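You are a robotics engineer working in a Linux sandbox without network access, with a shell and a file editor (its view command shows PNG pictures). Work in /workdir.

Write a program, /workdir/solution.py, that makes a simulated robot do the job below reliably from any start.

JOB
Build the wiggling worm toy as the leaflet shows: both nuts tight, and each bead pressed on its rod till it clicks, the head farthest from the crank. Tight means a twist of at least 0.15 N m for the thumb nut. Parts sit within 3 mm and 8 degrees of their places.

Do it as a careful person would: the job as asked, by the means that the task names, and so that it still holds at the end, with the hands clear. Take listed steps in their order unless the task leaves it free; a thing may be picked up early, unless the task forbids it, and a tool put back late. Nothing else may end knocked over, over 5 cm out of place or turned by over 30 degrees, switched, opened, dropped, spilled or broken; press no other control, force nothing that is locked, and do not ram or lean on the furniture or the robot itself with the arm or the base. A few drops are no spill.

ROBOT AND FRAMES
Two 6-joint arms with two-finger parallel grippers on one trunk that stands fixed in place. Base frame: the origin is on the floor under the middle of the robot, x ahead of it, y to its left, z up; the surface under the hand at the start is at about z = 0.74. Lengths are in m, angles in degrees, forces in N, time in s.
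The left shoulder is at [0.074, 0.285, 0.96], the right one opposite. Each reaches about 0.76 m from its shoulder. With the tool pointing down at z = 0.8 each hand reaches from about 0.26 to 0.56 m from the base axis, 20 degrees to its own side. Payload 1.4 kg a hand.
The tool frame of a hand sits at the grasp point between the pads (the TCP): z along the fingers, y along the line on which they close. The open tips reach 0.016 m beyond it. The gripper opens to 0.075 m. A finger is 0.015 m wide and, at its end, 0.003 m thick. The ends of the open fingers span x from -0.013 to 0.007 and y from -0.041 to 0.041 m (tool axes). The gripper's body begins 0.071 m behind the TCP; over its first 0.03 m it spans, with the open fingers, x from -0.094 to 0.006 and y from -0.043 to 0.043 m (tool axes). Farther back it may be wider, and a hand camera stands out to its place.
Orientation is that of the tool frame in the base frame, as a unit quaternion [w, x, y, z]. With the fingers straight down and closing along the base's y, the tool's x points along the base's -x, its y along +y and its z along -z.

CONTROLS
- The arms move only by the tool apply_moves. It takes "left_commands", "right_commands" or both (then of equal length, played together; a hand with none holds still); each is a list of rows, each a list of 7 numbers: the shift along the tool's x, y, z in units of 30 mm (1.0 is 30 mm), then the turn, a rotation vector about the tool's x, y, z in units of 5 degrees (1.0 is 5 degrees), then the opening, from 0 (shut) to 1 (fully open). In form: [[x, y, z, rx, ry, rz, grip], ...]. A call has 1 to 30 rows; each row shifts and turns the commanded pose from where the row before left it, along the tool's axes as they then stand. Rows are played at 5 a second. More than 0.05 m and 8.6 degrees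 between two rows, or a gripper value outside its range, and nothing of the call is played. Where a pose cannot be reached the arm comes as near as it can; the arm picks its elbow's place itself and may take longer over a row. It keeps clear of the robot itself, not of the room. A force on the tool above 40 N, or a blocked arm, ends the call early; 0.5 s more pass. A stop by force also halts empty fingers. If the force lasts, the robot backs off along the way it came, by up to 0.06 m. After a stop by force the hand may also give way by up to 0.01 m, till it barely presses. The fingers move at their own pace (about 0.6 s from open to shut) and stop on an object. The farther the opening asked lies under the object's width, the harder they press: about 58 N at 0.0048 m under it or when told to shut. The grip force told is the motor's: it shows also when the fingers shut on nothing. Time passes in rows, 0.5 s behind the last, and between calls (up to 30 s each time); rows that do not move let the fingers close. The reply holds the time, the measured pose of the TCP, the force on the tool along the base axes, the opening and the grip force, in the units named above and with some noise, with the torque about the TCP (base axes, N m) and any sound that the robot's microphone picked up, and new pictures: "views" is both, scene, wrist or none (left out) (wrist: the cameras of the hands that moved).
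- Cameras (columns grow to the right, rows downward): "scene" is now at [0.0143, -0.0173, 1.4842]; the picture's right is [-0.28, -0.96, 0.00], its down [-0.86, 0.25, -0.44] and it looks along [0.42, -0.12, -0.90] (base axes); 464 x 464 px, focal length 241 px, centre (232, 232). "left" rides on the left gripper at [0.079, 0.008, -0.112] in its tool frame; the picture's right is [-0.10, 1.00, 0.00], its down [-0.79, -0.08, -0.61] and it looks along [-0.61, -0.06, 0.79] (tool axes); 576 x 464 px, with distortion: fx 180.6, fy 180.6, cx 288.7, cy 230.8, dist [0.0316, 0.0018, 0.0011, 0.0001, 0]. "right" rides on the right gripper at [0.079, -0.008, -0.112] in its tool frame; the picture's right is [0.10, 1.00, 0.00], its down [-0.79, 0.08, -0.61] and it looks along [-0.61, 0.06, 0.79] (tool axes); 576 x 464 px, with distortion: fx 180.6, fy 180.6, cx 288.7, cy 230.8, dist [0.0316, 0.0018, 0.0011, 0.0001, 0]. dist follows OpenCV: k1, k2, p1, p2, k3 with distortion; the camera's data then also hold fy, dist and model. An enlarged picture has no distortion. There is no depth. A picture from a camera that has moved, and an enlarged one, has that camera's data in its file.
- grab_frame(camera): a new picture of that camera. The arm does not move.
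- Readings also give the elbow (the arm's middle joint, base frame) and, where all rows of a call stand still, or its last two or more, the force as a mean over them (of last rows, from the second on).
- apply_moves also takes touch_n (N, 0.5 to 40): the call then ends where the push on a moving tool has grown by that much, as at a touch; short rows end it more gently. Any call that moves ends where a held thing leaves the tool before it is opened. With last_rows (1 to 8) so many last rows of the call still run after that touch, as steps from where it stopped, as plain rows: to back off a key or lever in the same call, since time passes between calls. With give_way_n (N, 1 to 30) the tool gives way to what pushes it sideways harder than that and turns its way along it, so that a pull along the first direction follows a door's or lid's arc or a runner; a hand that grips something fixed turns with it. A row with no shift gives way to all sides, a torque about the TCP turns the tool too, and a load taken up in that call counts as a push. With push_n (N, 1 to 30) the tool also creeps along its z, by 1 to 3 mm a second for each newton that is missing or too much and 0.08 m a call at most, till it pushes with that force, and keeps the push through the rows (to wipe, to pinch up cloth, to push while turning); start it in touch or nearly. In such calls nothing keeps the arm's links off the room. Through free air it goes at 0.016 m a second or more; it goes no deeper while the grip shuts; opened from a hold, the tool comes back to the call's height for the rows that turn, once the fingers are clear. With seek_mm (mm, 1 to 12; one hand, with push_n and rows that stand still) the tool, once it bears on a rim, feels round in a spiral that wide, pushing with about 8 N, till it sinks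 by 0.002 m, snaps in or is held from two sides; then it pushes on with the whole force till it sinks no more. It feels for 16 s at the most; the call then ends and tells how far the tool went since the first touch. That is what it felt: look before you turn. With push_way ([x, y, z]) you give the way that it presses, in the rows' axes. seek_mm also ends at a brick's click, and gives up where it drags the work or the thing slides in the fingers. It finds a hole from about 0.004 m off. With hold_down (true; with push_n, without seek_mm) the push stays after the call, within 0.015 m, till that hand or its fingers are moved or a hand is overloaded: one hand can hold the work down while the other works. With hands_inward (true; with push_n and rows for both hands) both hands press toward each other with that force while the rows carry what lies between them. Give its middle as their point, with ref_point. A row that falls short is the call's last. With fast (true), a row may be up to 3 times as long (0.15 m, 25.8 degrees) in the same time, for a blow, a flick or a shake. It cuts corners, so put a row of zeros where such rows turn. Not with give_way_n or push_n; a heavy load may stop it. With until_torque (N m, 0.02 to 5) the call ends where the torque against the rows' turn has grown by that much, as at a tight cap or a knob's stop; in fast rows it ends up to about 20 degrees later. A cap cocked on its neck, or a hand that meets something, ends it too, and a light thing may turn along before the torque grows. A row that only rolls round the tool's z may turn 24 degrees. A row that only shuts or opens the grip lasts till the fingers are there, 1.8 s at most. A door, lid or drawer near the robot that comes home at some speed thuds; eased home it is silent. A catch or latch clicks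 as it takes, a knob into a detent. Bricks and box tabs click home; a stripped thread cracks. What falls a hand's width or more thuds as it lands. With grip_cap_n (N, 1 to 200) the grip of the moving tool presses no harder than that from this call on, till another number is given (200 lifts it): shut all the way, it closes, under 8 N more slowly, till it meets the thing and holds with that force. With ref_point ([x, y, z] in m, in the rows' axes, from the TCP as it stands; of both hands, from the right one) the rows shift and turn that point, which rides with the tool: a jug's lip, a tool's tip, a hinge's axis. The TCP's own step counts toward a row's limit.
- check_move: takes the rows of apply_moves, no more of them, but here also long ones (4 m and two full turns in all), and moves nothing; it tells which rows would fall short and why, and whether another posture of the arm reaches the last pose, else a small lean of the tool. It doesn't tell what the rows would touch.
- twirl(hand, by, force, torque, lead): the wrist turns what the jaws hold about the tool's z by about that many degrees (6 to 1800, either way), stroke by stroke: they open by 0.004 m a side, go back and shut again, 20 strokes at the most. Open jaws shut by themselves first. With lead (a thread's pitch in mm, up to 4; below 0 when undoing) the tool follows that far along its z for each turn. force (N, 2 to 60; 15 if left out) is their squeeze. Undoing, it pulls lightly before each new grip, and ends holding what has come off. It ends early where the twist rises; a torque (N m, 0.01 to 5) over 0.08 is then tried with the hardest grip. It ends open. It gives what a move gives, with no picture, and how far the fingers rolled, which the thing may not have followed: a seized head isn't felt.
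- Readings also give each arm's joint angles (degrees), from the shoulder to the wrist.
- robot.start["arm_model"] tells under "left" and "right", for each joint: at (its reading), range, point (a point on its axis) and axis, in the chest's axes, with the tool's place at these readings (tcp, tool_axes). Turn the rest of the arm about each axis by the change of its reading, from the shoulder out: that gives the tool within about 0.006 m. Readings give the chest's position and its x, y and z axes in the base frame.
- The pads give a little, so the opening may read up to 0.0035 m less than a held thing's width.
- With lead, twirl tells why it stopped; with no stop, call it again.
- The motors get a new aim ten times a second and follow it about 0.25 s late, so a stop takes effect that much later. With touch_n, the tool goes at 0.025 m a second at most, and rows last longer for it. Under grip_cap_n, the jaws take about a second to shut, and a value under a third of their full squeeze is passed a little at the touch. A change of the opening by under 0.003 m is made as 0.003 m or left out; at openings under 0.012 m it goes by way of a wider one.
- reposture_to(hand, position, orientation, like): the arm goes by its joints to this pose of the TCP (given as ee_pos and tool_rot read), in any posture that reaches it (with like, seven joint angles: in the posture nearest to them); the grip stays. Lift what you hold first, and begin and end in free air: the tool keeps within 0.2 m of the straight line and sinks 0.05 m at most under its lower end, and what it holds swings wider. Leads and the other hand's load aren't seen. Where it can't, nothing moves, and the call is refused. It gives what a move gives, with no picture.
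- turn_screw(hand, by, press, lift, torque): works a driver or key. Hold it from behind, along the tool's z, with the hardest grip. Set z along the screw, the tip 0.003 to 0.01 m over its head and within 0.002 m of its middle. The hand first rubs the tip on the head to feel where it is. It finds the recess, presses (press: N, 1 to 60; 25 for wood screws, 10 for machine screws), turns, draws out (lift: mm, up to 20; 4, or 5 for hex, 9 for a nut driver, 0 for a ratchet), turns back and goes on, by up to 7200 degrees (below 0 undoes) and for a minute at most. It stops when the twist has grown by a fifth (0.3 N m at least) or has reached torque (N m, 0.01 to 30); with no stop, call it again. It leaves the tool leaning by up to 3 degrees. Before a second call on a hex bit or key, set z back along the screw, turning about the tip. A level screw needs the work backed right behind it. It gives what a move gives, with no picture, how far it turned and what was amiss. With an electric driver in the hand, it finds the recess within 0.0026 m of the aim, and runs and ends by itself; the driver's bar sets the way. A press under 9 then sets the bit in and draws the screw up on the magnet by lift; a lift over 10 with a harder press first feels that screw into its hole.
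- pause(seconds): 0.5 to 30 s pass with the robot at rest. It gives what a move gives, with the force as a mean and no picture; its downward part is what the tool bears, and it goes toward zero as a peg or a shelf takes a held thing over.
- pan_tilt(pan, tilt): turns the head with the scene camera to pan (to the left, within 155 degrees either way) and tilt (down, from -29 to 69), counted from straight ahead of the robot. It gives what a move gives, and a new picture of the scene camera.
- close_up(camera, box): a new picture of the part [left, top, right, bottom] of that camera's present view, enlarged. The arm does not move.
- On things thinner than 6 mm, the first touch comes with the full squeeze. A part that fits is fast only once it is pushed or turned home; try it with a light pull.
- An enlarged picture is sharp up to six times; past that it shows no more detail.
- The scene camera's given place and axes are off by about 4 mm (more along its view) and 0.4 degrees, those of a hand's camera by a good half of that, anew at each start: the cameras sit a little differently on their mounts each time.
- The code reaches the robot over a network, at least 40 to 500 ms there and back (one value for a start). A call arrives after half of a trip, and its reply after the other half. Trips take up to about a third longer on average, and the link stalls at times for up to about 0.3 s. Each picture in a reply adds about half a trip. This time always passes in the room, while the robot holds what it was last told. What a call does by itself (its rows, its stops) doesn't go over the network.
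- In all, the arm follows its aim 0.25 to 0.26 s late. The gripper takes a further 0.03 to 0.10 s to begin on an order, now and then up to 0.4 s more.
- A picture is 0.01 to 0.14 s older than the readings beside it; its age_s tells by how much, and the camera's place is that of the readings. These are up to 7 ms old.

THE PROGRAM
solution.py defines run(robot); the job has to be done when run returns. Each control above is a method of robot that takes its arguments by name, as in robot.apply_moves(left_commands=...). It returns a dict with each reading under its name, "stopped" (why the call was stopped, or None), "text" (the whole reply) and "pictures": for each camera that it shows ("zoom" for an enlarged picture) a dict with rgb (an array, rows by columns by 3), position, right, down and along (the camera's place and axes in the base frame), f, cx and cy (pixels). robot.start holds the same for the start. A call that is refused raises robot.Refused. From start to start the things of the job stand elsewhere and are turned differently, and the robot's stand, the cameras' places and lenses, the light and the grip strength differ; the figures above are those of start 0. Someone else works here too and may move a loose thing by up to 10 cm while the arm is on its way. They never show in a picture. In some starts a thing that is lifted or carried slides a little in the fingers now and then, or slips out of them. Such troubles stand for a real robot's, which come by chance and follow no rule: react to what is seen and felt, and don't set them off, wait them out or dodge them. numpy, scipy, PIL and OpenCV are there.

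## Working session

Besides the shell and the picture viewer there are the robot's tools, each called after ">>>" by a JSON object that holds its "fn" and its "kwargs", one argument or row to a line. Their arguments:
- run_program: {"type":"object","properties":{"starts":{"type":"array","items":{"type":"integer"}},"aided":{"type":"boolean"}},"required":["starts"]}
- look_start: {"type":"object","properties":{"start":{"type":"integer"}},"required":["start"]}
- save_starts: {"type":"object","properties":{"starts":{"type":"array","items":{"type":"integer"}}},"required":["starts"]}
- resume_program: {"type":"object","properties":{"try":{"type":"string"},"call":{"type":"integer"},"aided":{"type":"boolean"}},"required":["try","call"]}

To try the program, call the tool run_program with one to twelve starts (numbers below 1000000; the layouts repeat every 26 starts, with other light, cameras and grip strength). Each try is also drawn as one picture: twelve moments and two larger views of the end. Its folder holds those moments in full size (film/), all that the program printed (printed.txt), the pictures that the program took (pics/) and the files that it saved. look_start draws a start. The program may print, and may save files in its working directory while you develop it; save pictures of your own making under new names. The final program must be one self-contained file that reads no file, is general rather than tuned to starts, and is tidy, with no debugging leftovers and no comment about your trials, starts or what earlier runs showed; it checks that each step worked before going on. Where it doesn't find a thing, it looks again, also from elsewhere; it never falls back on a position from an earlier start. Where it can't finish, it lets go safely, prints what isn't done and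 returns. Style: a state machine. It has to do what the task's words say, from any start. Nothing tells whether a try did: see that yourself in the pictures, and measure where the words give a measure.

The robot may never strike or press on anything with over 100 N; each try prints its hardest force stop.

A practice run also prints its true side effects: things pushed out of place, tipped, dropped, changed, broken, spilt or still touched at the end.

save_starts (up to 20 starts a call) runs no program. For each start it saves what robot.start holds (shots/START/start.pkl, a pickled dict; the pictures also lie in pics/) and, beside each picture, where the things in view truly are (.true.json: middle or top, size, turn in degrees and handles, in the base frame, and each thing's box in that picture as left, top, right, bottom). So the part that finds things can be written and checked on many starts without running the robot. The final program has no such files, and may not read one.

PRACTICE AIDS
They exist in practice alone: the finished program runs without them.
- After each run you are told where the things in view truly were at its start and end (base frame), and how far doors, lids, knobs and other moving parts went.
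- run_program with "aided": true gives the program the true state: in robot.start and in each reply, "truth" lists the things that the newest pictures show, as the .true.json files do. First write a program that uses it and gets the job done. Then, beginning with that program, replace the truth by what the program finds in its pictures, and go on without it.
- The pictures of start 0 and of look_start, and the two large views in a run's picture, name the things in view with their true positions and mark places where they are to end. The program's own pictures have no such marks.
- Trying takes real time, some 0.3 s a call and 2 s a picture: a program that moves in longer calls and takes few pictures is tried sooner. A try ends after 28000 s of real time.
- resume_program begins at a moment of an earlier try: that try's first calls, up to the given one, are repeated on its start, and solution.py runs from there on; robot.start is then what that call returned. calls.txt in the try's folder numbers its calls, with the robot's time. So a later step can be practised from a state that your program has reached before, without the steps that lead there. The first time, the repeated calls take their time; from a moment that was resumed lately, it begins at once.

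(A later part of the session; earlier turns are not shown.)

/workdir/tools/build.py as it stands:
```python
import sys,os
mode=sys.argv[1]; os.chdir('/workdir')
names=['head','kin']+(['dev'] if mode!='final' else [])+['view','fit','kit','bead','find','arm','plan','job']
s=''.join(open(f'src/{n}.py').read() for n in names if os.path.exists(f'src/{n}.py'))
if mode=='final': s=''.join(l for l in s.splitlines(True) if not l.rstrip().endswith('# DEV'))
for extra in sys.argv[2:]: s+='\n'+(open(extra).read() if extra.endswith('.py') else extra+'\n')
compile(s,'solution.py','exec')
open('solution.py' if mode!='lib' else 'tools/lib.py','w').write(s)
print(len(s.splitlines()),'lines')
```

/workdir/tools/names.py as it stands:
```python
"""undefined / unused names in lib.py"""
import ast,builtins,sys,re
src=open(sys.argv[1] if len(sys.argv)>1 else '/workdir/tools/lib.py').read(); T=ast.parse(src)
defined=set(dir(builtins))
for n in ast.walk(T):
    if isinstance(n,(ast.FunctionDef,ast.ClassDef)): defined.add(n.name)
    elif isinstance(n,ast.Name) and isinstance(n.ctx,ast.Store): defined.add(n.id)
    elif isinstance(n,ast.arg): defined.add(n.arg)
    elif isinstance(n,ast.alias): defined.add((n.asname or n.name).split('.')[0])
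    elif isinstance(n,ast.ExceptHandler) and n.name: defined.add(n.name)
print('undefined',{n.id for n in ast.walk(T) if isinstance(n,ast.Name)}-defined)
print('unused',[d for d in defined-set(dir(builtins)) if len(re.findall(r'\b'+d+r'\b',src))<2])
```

```bash
cd /workdir && cp -r src src_049 && python3 tools/build.py final && python3 tools/names.py solution.py; grep -nE "log\(|dbg\(|DEV|truth|open\(|pickle|start [0-9]|run 0" solution.py | head; awk 'length>130' solution.py | wc -l; n=$(grep -n "^class Arm" solution.py | cut -d: -f1); m=$(grep -n "choosing a grip" solution.py | cut -d: -f1); echo $n $m; sed -n "1,12p" solution.py; sed -n "$((n-75)),$((m))p" solution.py
```

```text
2563 lines
undefined set()
unused ['examine', 'inspect', '__call__', 'set_down', 'screw', 'choose', 'recover', 'give_up', 'approach', 'calibrate', 'release', '__matmul__', '__getitem__']
263:    grey = np.log(view.img[..., 0] + view.img[..., 1] + view.img[..., 2] + 10)
737:    ways, tone = spread_ways(3000), np.log(view.img.sum(2) + 20)
0
1224 1609
"""Builds the wiggling worm toy in the leaflet's order: grass card, guide bar, two thumb nuts, eight push rods,
grey beads, blue beads and the head.

The parts are found by fitting their outlines to pictures, and the hands are located by the grid of the mat.
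The state machine (class Job, at the end) takes each part, fits it, fastens it and checks it before it goes on.
Lengths are in m and angles in degrees unless told otherwise.
"""
import collections
import enum
import itertools

import cv2
        elif part.kind == "nut":
            tilt = (3, 3, 15) if loose else (0, 0, 10)
        elif part.kind in BEADS and loose:
            shift = mm(4, 4, 0 if self.is_level(part.pose.p) else 5)
        elif part.kind == "rod" and part.pose.R[2, 2] > 0.9:
            shift, tilt, pivot = mm(1, 1, 0.3), (0.3, 0.3, 0), part.pose @ mm(0, 0, -30)
            if not loose:
                shift, tilt, pivot = mm(0.4, 0.4, 0.3), (3, 3, 0), self.toy @ vec(0, ROD_Y[part.place], BAR_TOP - BAR_HALF[2])
                guesses = [self.home("rod", part.place)[0].turned(turn(axis, 2), pivot) for axis in (EX, EY, -EX, -EY)]
        fit = max((self.fit(views, part.kind, guess, reaches, shift, tilt, pivot=pivot)
                   for guess in guesses for reaches in (FINE, WIDE)), key=lambda f: f.share)
        if fit.share < 0.42:
            return False
        part.pose = fit.pose
        return True


# ---------------------------------------------------------------- an arm
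JAWS, HARDEST = 0.075, 200  # widest opening, and the cap (N) that doesn't limit the grip
PAD = mm(0, 0, 9.5)  # middle of the fingertips' pads in the tool's axes
# A finger's edges and the balls that fill it, with y counted from its pad; then the balls of the rest of the hand.
FINGER_BACK = np.array([(6.5, 2.73, 15), (6.5, 7.39, -11), (6.5, 16.23, -32)]) / 1000
FINGER_FACE = np.array([(6.5, 0, 16), (-5, 0.07, 16), (-13, -0.18, 6.6), (-30, 0.87, -11.5)]) / 1000
FINGER_BALLS = np.array([(4.7, 1.3, 14.2, 1.9), (-3.5, 1.3, 14.2, 1.9), (4, 1.8, 7, 2.6), (-3, 1.8, 7, 2.6),
                         (-10, 1.8, 6, 2.6), (3, 2.7, -2, 3.5), (-7, 2.7, -2, 3.5), (-18, 2.7, -3, 3.5),
                         (2, 3.5, -12, 5), (-11, 3.5, -12, 5), (-26, 3.5, -13, 5), (0, 6, -25, 8), (-18, 6, -25, 8),
                         (-38, 5, -24, 8), (-3, 9, -43, 12), (-26, 9, -43, 12), (-52, 6, -37, 12), (-76, 4, -45, 13),
                         (-8, 6, -63, 15), (-42, 6, -63, 15), (-76, 4, -63, 15)]) / 1000
HAND_BALLS = np.array([(x, y, -90, 27) for x in (-16, -44, -72) for y in (-21, 21)]
                      + [(x, y, -82, 12) for x in (-3, -85) for y in (-34, 34)]
                      + [(-44, 0, -125, 38), (-44, 0, -166, 42), (25, 0, -125, 16), (55, 0, -125, 16),
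                         (86, -8, -121, 24), (86, 8, -121, 24)]) / 1000


def finger_outline(width):
    rows = [edge(a, b, n) for line, counts in ((FINGER_BACK, (12, 12)), (FINGER_FACE, (5, 6, 12)))
            for a, b, n in zip(line, line[1:], counts)] + [edge(mm(6.5, 0.5, 16), mm(6.5, 2.1, 16), 4)]
    rows = np.vstack(rows) + np.r_[width / 2 * EY, 0, 0, 0]
    return np.vstack([rows, rows * (1, -1, 1, 1, -1, 1)])


def hand_balls(width):
    finger = FINGER_BALLS + (0, width / 2, 0, 0)
    return np.vstack([finger, finger * (1, -1, 1, 1), HAND_BALLS])


def hanging(y):
    """Axes of a hand that closes along y and points down as steeply as it then can."""
    z = unit(y[2] * y - EZ)
    return np.c_[np.cross(y, z), y, z]


def backed(tool, height):
    """A hand's pose drawn upward along the faces of its pads."""
    way = EZ - tool.R[..., 2:, 1] * tool.R[..., 1]
    return tool.shifted(height * way / (np.linalg.norm(way, axis=-1, keepdims=True) + 1e-9))


def features(T):
    """Numbers for poses that differ by 1 where these are 0.1 m or 50 degrees apart."""
    return np.concatenate([10 * T.p, 0.8 * T.R.reshape(*T.p.shape[:-1], 9)], -1)


def eased(n):
    return 0.5 - 0.5 * np.cos(np.pi * np.arange(1, n + 1) / n)


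class Slipped(Exception):
    """The held part has left the fingers."""


class Hindered(Exception):
    """A step can't go on as planned."""


class Arm:
    """An arm, moved by where its hand truly is. The motors' readings are off by joint offsets, by sag under
    the arm's weight, by play and by how the arm stands; a Kalman filter learns these from what the hand's camera
    sees of the mat. What they leave unexplained is kept as a stray shift for each pose that it has looked from."""
    LAG = vec(0.15, 0.27, 0.19, 0.16, 0.18, 0.2)  # degrees by which friction makes each joint trail its aim
    PLAY = vec(0.12, 0.1, 0.1, 0.15, 0.15, 0.2)
    # The errors' likely sizes: stray shift; play, offset and sag of the joints; tilt and shift of the arm's base.
    PRIOR = np.r_[mm(1.5, 1.5, 1), PLAY, [3.0] * 6, 0.2, 0.2, 1.0, 1.0, 1.0, mm(10, 6, 2)]
    STIFFNESS = vec(80, 80, 80, 10, 10, 10)
    MASSES = vec(1.47, 0.98, 0.47, 0.4, 0.6)

    def __init__(self, robot, side):
        self.robot, self.side = robot, side
        self.chain, self.camera = Chain(side), Camera(robot, side)
        self.errors, self.doubt = np.zeros(len(self.PRIOR)), np.diag(self.PRIOR ** 2)
        self.marks = np.empty((0, 15))  # rows of a pose's features and the stray shift there
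        self.read(robot.start)
        self.aim, self.lag, self.strive, self.opening = self.chain.pose(self.q), np.zeros(6), np.zeros(6), JAWS
        self.told_mount = self.mount = self.aim.inv() @ self.camera.first.told
        self.mat, self.fixes, self.fixed_at, self.fingers_seen = None, 0, self.q, 0.0
        self.held, self.in_hand, self.sounds = None, None, ""
        self.rest = Pose(tool_axes(-15 * self.chain.sign, 26), (0.30, -0.37 * self.chain.sign, 1.07))

    # ---- where the hand is
    def read(self, reply):
        w, x, y, z = reply[self.side + "_tool_rot"]
        self.q = self.chain.solve(Pose(Rotation.from_quat([x, y, z, w]).as_matrix(), reply[self.side + "_ee_pos"]))[0]
        self.force = vec(*reply.get(self.side + "_mean force", reply[self.side + "_wrist_force"]))
        self.moment = vec(*reply[self.side + "_moment"])
        self.width = reply[self.side + "_gripper_width"]
        self.reply = reply

    def error_terms(self, q):
        """How the filter's angle errors add to the joint angles in a posture."""
        points, axes, tool = self.chain.joints(q)
        middles = np.concatenate([(points[..., 1:5, :] + points[..., 2:, :]) / 2, tool @ [mm(-44, 0, -90)]], -2)
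        moment = self.MASSES @ ((middles[..., None, :, :] - points[..., None, :]) * np.triu(np.ones((6, 6)))[:, 1:, None])
        torque = 9.81 * (axes[..., 1] * moment[..., 0] - axes[..., 0] * moment[..., 1])
        each = np.broadcast_to(np.eye(6), torque.shape + (6,))
        return np.concatenate([each, each, (each * torque[..., None])[..., 1:5]], -1)

    @property
    def stand(self):
        return Pose().turned(turn(EY, self.errors[-4]), self.chain.base).shifted(self.errors[-3:])

    def nearness(self, T):
        return (np.sum((features(T)[..., None, :] - self.marks[:, :12]) ** 2, -1) + 1e-9) ** -2

    def stray(self, T):
        weights = self.nearness(T)
        return weights @ self.marks[:, 12:] / (weights.sum(-1, keepdims=True) + 1)

    def true_pose(self, q):
        T = self.stand @ self.chain.pose(q + self.error_terms(q) @ self.errors[3:-4])
        return T.shifted(self.stray(T.shifted(self.stray(T))))

    def angles(self, T):
        """The readings at which the hand truly has a pose."""
        q = true = self.chain.solve(self.stand.inv() @ T.shifted(-self.stray(T)))[0]
        for _ in range(2):
            q = true - self.error_terms(q) @ self.errors[3:-4]
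        return q

    def shift_base(self, shift):
        self.errors[9] += self.chain.sign * heading(shift)
        self.errors[-3:] = shift @ (self.chain.base + self.errors[-3:]) - self.chain.base

    @property
    def tool(self):
        return self.true_pose(self.q)

    @property
    def load(self):
        """Pose of the held part."""
        return self.tool @ self.in_hand

    @property
    def is_calibrated(self):
        return self.fixes >= 3 and self.fingers_seen > 0.45

    @property
    def has_lost_load(self):
        return bool(self.held) and self.width < 0.45 * THICKNESS[self.held.kind]

    @property
    def heard_snap(self):
        return "snap" in self.sounds or "click" in self.sounds

    def picture(self, way, focal):
        view = self.camera.view(way, focal)
        self.q = self.chain.solve(view.told @ self.told_mount.inv())[0]
        view.pose = self.mount
        finger = np.vstack([FINGER_BACK, FINGER_FACE, mm(6.5, 0, -60), mm(6.5, 22, -60), mm(-70, 0, -40)])
        for piece in ((0, 1, 3, 4, 5), (1, 2, 5, 6, 7, 8, 9)):
            for s in (1, -1):
                view.block((finger[list(piece)] + self.width / 2 * EY) * (1, s, 1))
        view.pose = self.tool @ self.mount
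        return view

    def zoom(self, point, size):
        """An enlarged picture that shows about size (m) round a point."""
        way = (self.tool @ self.mount).inv() @ point
        return self.picture(way, self.camera.first.h * max(way[2], 0.05) / size)

    def sensitivity(self):
        """How the camera's pose (shift, turn) changes with the filter's errors."""
        terms = self.error_terms(self.q)
        points, axes, tool = self.chain.joints(self.q + terms @ self.errors[3:-4])
        points, axes = np.vstack([points, self.chain.base]), np.vstack([axes, EY])
        turns = np.radians(np.vstack([np.cross(axes, tool @ self.mount.p - points).T, axes.T]))
        return np.c_[np.eye(6, 3), turns[:, :6] @ terms, turns[:, 6], np.eye(6, 3)]

    def learn(self, pose, info):
        """Corrects the errors by a measured pose of the camera."""
        noise, before = 1.5 * np.linalg.inv(info) + np.diag([0.00008 ** 2] * 3 + [0.0003 ** 2] * 3), self.errors
        tool = pose @ self.mount.inv()
        before[:3] = self.stray(tool)
        self.marks = np.vstack([self.marks[self.nearness(tool) < 16], np.r_[features(tool), before[:3]]])
        for _ in range(3):
            H, guess = self.sensitivity(), self.tool @ self.mount
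            gain = self.doubt @ H.T @ np.linalg.inv(H @ self.doubt @ H.T + noise)
            self.errors = before + gain @ (np.r_[pose.p - guess.p, rotvec(pose.R @ guess.R.T)] + H @ (self.errors - before))
            self.marks[-1, 12:] = self.errors[:3]
        self.doubt, self.fixes = self.doubt - gain @ H @ self.doubt, self.fixes + 1

    def forget_play(self):
        """What is known of the stray shift and of the joints' play fades as the arm moves."""
        fade = np.r_[[0.7 * np.exp(-norm(self.q - self.fixed_at) / 20)] * 9, np.ones(len(self.PRIOR) - 9)]
        self.errors, self.fixed_at = self.errors * fade, self.q
        self.doubt = self.doubt * np.outer(fade, fade) + np.diag((1 - fade ** 2) * self.PRIOR ** 2)

    def look(self, landmark=None):
        """A wide picture, with which the hand's pose is corrected if it shows enough of the mat. The grid's
        cells are all alike: landmark(view, pose, cells) tells which of them a camera is over."""
        view = self.picture(vec(0, -0.52, 1), 320)
        self.forget_play()
        H, guess = self.sensitivity()[:3], view.pose
        spread = min(0.007 + np.sqrt(np.trace(H @ self.doubt @ H.T)), 0.02)
        found = fit_grid([view], self.mat, guess, spread, 8.0 if self.fixes < 3 else 3.0)
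        if found and landmark:
            found = landmark(view, found[0], GRID * combinations((0, -1, 1), (0, -1, 1), 0).T @ self.mat.R.T), found[1]
        view.located = found is not None and guess.gap(found[0])[0] < 2.2 * spread
        if view.located:
            self.learn(*found)
        view.pose = self.tool @ self.mount
        return view

    def find_fingers(self):
        """Corrects the camera's place on the hand by where it sees the fingertips."""
        views = []
        for width in (0.022, 0.06):
            self.grip(width)
            views.append(self.picture(vec(0, 0.07, 1), 650))
            views[-1].pose, views[-1].width = self.told_mount, self.width

        def shape(x, view):
            rows = finger_outline(view.width) + np.r_[x, 0, 0, 0]
            return rows, np.ones(len(rows), bool)

        def dark(view):
            on = [(0.0065, s * (view.width / 2 + 0.006), z) for s in (-1, 1) for z in mm(-20, -25, -30)]
            return (view.val < 1.35 * np.median(view.sample(view.project(on), view.val)) + 0.03) & (view.sat < 0.33)

        fit = max((Fit(views, shape, y * EY, [0.01] * 3, mm(4, 3, 2, 1, 0.5, 0.3), dark) for y in mm(-4, 0, 4)),
                  key=lambda f: f.share)
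        if fit.share > max(self.fingers_seen, 0.45):
            self.mount, self.fingers_seen = self.told_mount.shifted(-fit.x), fit.share

    # ---- what the arm can do
    def strain(self, T):
        """How awkward poses are for the arm: 0 at best, infinite where they are out of reach.
        An arm whose wrist droops far under its reading strays much as it nears its full stretch."""
        q, spare = self.chain.solve(self.stand.inv() @ T)
        q = q - self.errors[9:15]
        margin = np.minimum(q - self.chain.LOW, self.chain.HIGH - q).min(-1)
        cost = 4 / np.maximum(margin, 2) + ((q[..., 4] - 90) / 70) ** 2 + (q[..., 5] / 130) ** 2
        cost += np.minimum(0.0045 * max(self.errors[12] - 1.5, 0) / np.maximum(spare, 0.002), 1.7) ** 2
        aloft = np.min((T @ HAND_BALLS[:, :3])[..., 2] - HAND_BALLS[:, 3], -1) > MAT_Z + 0.006
        return np.where((spare > 0.002) & (margin > 2) & aloft, cost + 0.003 / np.maximum(spare, 0.002), np.inf)

    def clearance(self, room, T, width, load=np.empty((0, 4))):
        """Least gaps between the room and the arm at poses, with balls that it carries (tool axes).
        The robot keeps well off its own trunk, by where it reads the hand to be."""
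        q, hand = self.angles(T), hand_balls(width)
        arm = np.concatenate([moved_balls(T, np.vstack([hand, load])), self.chain.forearm(self.chain.solve(T)[0])], 1)
        off_trunk = Room().clearance(moved_balls(self.chain.pose(q), hand), 0.03)
        return np.minimum(room.clearance(arm), np.maximum(off_trunk - 0.01, 0.35 * off_trunk) - min(room.margin, 0))

    def effort(self, room, T, width, rise):
        """How awkward and how cramped it is to come down to poses from a rise above them."""
        cost, gap = (self.strain(T) + self.strain(backed(T, rise))) / 2, np.full(len(T.p), 0.02)
        for h in (0, 0.003, rise / 2, rise):
            live = np.isfinite(cost) & (gap > 0.002)
            if live.any():
                gap[live] = np.minimum(gap[live], self.clearance(room, backed(T[live], h), width) + 0.002 * (h == 0))
        return np.where(gap > 0.002, cost + 0.003 / np.maximum(gap, 0.002) - 0.15, np.inf)

    def bulk(self):
        """Balls that fill the arm as it stands."""
        points = self.chain.joints(self.q)[0]
        links = np.vstack([np.linspace(a, b, 8) for a, b in zip(points[1:4], points[2:5])])
        return np.vstack([moved_balls(self.tool, hand_balls(self.width)), np.c_[links, np.full(len(links), 0.045)],
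                          self.chain.forearm(self.q)])

    def gaps(self, room, T):
        """Least gaps to the room at poses, with the fingers as they are and with what they hold."""
        load = moved_balls(self.in_hand, self.held.balls()) if self.held else np.empty((0, 4))
        return self.clearance(room, T, self.width, load)

    # ---- moving
    def send(self, aims, **options):
        """Plays one row for each aim. Tells whether all were played."""
        for first in range(0, len(aims), 30):
            rows = []
            for aim in aims[first:first + 30]:
                step, self.aim = self.aim.inv() @ aim, aim
                rows.append([*map(float, step.p / 0.03), *map(float, np.degrees(rotvec(step.R)) / 5),
                             float(np.clip(self.opening / JAWS, 0, 1))])
            self.read(self.robot.apply_moves(**{self.side + "_commands": rows}, **options))
            self.sounds += str(self.reply.get("heard", ""))
            stopped = self.reply["stopped"] or "out of reach" in self.reply["text"]
            if stopped:
                self.aim, self.lag, self.strive = self.chain.pose(self.q), np.zeros(6), np.zeros(6)
            if self.has_lost_load:
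                raise Slipped("the part has slipped from the fingers")
            if stopped:
                return False
        return True

    def follow(self, postures, free=True, wait=1, strive=np.zeros(6), **options):
        """Goes through joint angles, each aimed at so that friction brings the joints to rest on them, and
        by strive beyond. In free air, where the arm comes to rest also tells where the motors' aim is."""
        aims, last, before = [], self.q, self.strive
        for k, q in enumerate(postures):
            self.lag, last = np.clip(self.lag + 1.5 * (q - last), -self.LAG, self.LAG), q
            self.strive = before + (strive - before) * min((k + 1) / min(len(postures), 4), 1)
            start, aim = aims[-1] if aims else self.aim, self.chain.pose(q + self.lag + self.strive)
            n = int(max(vec(*start.gap(aim)) / (0.048, 8.3))) + 1
            aims += [start.towards(aim, (i + 1) / n) for i in range(n)]
        played = self.send(aims + aims[-1:] * wait, **options)
        if played and free:
            seen = self.chain.pose(self.q + self.lag)
            self.aim = self.aim.towards(seen, min(0.45 + self.aim.gap(seen)[0] / 0.008, 1))
        return played

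    def move(self, T, speed=0.06, **options):
        """Goes straight to a pose."""
        start = self.tool
        n = int(max(vec(*start.gap(T)) / (0.2 * speed, 4))) + 1
        return self.follow(self.angles(stacked(start.towards(T, (k + 1) / n) for k in range(n))), **options)

    def settle(self, T, within=0.0009, points=(PAD,), tries=4):
        """Corrects the hand's pose till some points (tool axes) are close to where they belong.
        Tells how far off they stay."""
        before = np.inf
        for k in range(tries + 1):
            miss = np.linalg.norm((self.tool @ points - T @ points) * (1, 1, 0.5), axis=1).max()
            if miss < within or miss > max(0.003, 0.7 * before) or k == tries:
                return miss
            before = miss
            self.move(T)

    def push(self, poses, force, point=PAD, wait=2, **options):
        """Goes through poses, aiming beyond them by as much as the soft joints need to bear down with a
        force at a point (tool axes)."""
        postures = [self.angles(T) for T in poses]
        torque = self.chain.jacobian(postures[-1]).T @ np.r_[-force * EZ, np.cross(poses[-1].R @ point, -force * EZ)]
        return self.follow(postures, False, wait, np.degrees(torque / self.STIFFNESS), **options)

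    def raised(self, q, height, part=1.0):
        """A posture with the hand lifted part of the way to a height, and drawn in as far as that needs."""
        low = self.true_pose(q)
        high, inward = low.shifted(part * max(height - low.p[2], 0) * EZ), unit((self.chain.base - low.p) * (1, 1, 0))
        near = stacked(high.shifted(d * inward) for d in np.arange(0, 0.2, 0.005))
        reached = np.isfinite(self.strain(near))
        return self.angles(near[np.argmax(reached)] if reached.any() else low)

    def ways_to(self, T):
        """Chains of postures that lead to a pose, each with the margin that it should keep: first straight or
        raised ones, then those in which the joints take turns."""
        first, last, lower = self.q, self.angles(T), min(self.tool.p[2], T.p[2])
        parts, slants = (0.33, 0.67, 1), ((0, 0), (0.25, 0), (0, 0.25), (0.25, 0.25))
        for margin, height, (up, down) in itertools.product((0.009, 0.003), lower + np.arange(0, 0.3, 0.025), slants):
            yield margin, ([first] + [self.raised(first + up * t * (last - first), height, t) for t in parts]
                           + [self.raised(last + down * t * (first - last), height, t) for t in parts[::-1]] + [last])
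        for k, draw in enumerate(np.random.default_rng(0).uniform(0, 1, (300, 12))):
            middle = self.raised(first + draw[:6] * (last - first) + 30 * draw[6] * vec(0, 1, -1, 0, 0, 0), lower + 0.3 * draw[7])
            aside = np.r_[10 * draw[9:] - 5, 0, 0, 0] * (k % 2)
            above = [self.raised(q + aside, self.true_pose(q).p[2] + 0.06 * draw[8]) for q in (first, last)]
            yield 0.009 - 2e-5 * k, [first, above[0], middle, above[1], last]

    def route(self, room, T):
        """Joint angles along a clear way to a pose, or None."""
        ends = stacked([self.tool, T])
        at_ends = self.gaps(room, ends) - 0.0015
        for margin, stops in self.ways_to(T):
            dense = np.vstack([np.linspace(a, b, 2 + int(norm(b - a) / 10)) for a, b in zip(stops, stops[1:])])
            poses = list(self.chain.pose(dense))
            rows = np.cumsum([0] + [max(vec(*a.gap(b)) / (0.024, 5.2)) + 1e-6 for a, b in zip(poses, poses[1:])])

            def along(parts):
                return np.array([np.interp(parts * rows[-1], rows, column) for column in dense.T]).T

            way = self.true_pose(along(np.linspace(0, 1, int(5 * rows[-1]) + 3)))
            far = np.linalg.norm(way.p[:, None] - ends.p, axis=2)
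            need = np.min(at_ends + 0.1 * far + np.clip(-at_ends, 0, 0.5 * far), 1, initial=margin)
            if np.all(self.gaps(room, way) > need):
                return along(eased(int(rows[-1]) + 3))
        return None

    def rise_clear(self, room):
        """Draws the hand straight up out of anything that it or its load is close to."""
        rises = stacked(backed(self.tool, height) for height in np.arange(0, 0.08, 0.004))
        gaps = np.where(np.isfinite(self.strain(rises)), self.gaps(room, rises), -1)
        k = np.argmax(gaps > 0.002)
        if k and gaps[:k].min() > gaps[0] - 0.01:
            self.move(backed(rises[k], 0.004), 0.04)

    def travel(self, room, T, opening=None):
        """Goes to a pose by a clear way. The fingers close to a given opening before that, or open to it after."""
        self.rise_clear(room)
        if opening and opening < self.opening:
            self.grip(opening)
        way = self.route(room, T)
        if way is None or not self.follow(way, wait=2) or self.tool.gap(T)[0] > 0.015:
            raise Hindered(f"the {self.side} arm can't get where it has to")
        if opening and opening > self.opening:
            self.grip(opening)

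    def grip(self, width, force=HARDEST):
        self.opening = width
        self.send([self.aim] * 2, grip_cap_n=force)


class Head:
    """The scene camera. Its pose is corrected by the mat's grid."""

    def __init__(self, robot, arms):
        self.robot, self.arms, self.camera, self.pose = robot, arms, Camera(robot, "scene"), None

    def turn(self, pan, tilt):
        self.pose = View(self.robot.pan_tilt(pan=float(pan), tilt=float(tilt))["pictures"]["scene"]).told

    def zoom(self, point, size):
        way = self.pose.inv() @ point
        return self.place(self.camera.view(way, self.camera.first.h * way[2] / size))

    def locate(self, views, mat):
        """Fits the camera to the mat's grid, sharing the mismatch between the two. Gives the mat's pose, or None."""
        found = fit_grid(views, mat, self.pose, 0.01, 0.5)
        if found is None:
            return None
        shift, along = self.pose.p - found[0].p, found[0].R[:, 2]
        shift = (shift - 0.8 * along * shift[2] / along[2]) * (1, 1, 0)
        self.pose = found[0].shifted(shift)
        for view in views:
            self.place(view)
        return mat.shifted(shift)

    def follow_mat(self, view):
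        """All places are reckoned from the mat: where a view shows that it has slid, the robot counts as moved."""
        mat = self.arms[0].mat
        found = fit_grid([view], mat, self.pose, 0.008, 1.0)
        if found is None:
            return
        (pose, info), ways = found, np.c_[np.eye(6, 2), np.r_[np.cross(EZ, self.pose.p - mat.p), EZ]]
        seen = np.r_[pose.p - self.pose.p, rotvec(pose.R @ self.pose.R.T)]
        x, y, yaw = np.linalg.solve(ways.T @ info @ ways, ways.T @ info @ seen)
        if 0.0007 < np.hypot(x, y) + 0.15 * abs(yaw) < 0.025:
            shift = Pose().turned(rot(yaw * EZ), mat.p).shifted(vec(x, y, 0))
            view.pose = self.pose = shift @ self.pose
            for arm in self.arms:
                arm.shift_base(shift)

    def place(self, view):
        """Gives a view the camera's pose and marks what the arms hide in it."""
        view.pose = self.pose
        view.blocked[:] = 0
        balls = np.vstack([arm.bulk() for arm in self.arms])
        balls = balls[(self.pose.inv() @ balls[:, :3])[:, 2] > 0.1]
        for (u, v), r in zip(view.project(balls[:, :3]), view.scale(balls[:, :3]) * (balls[:, 3] + 0.003)):
            cv2.circle(view.blocked, (int(u), int(v)), int(r), 1.0, -1)
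        return view


# ---------------------------------------------------------------- choosing a grip
```

```bash
cd /workdir; cp solution.py solution_049.py
```

```text
(no output)
```

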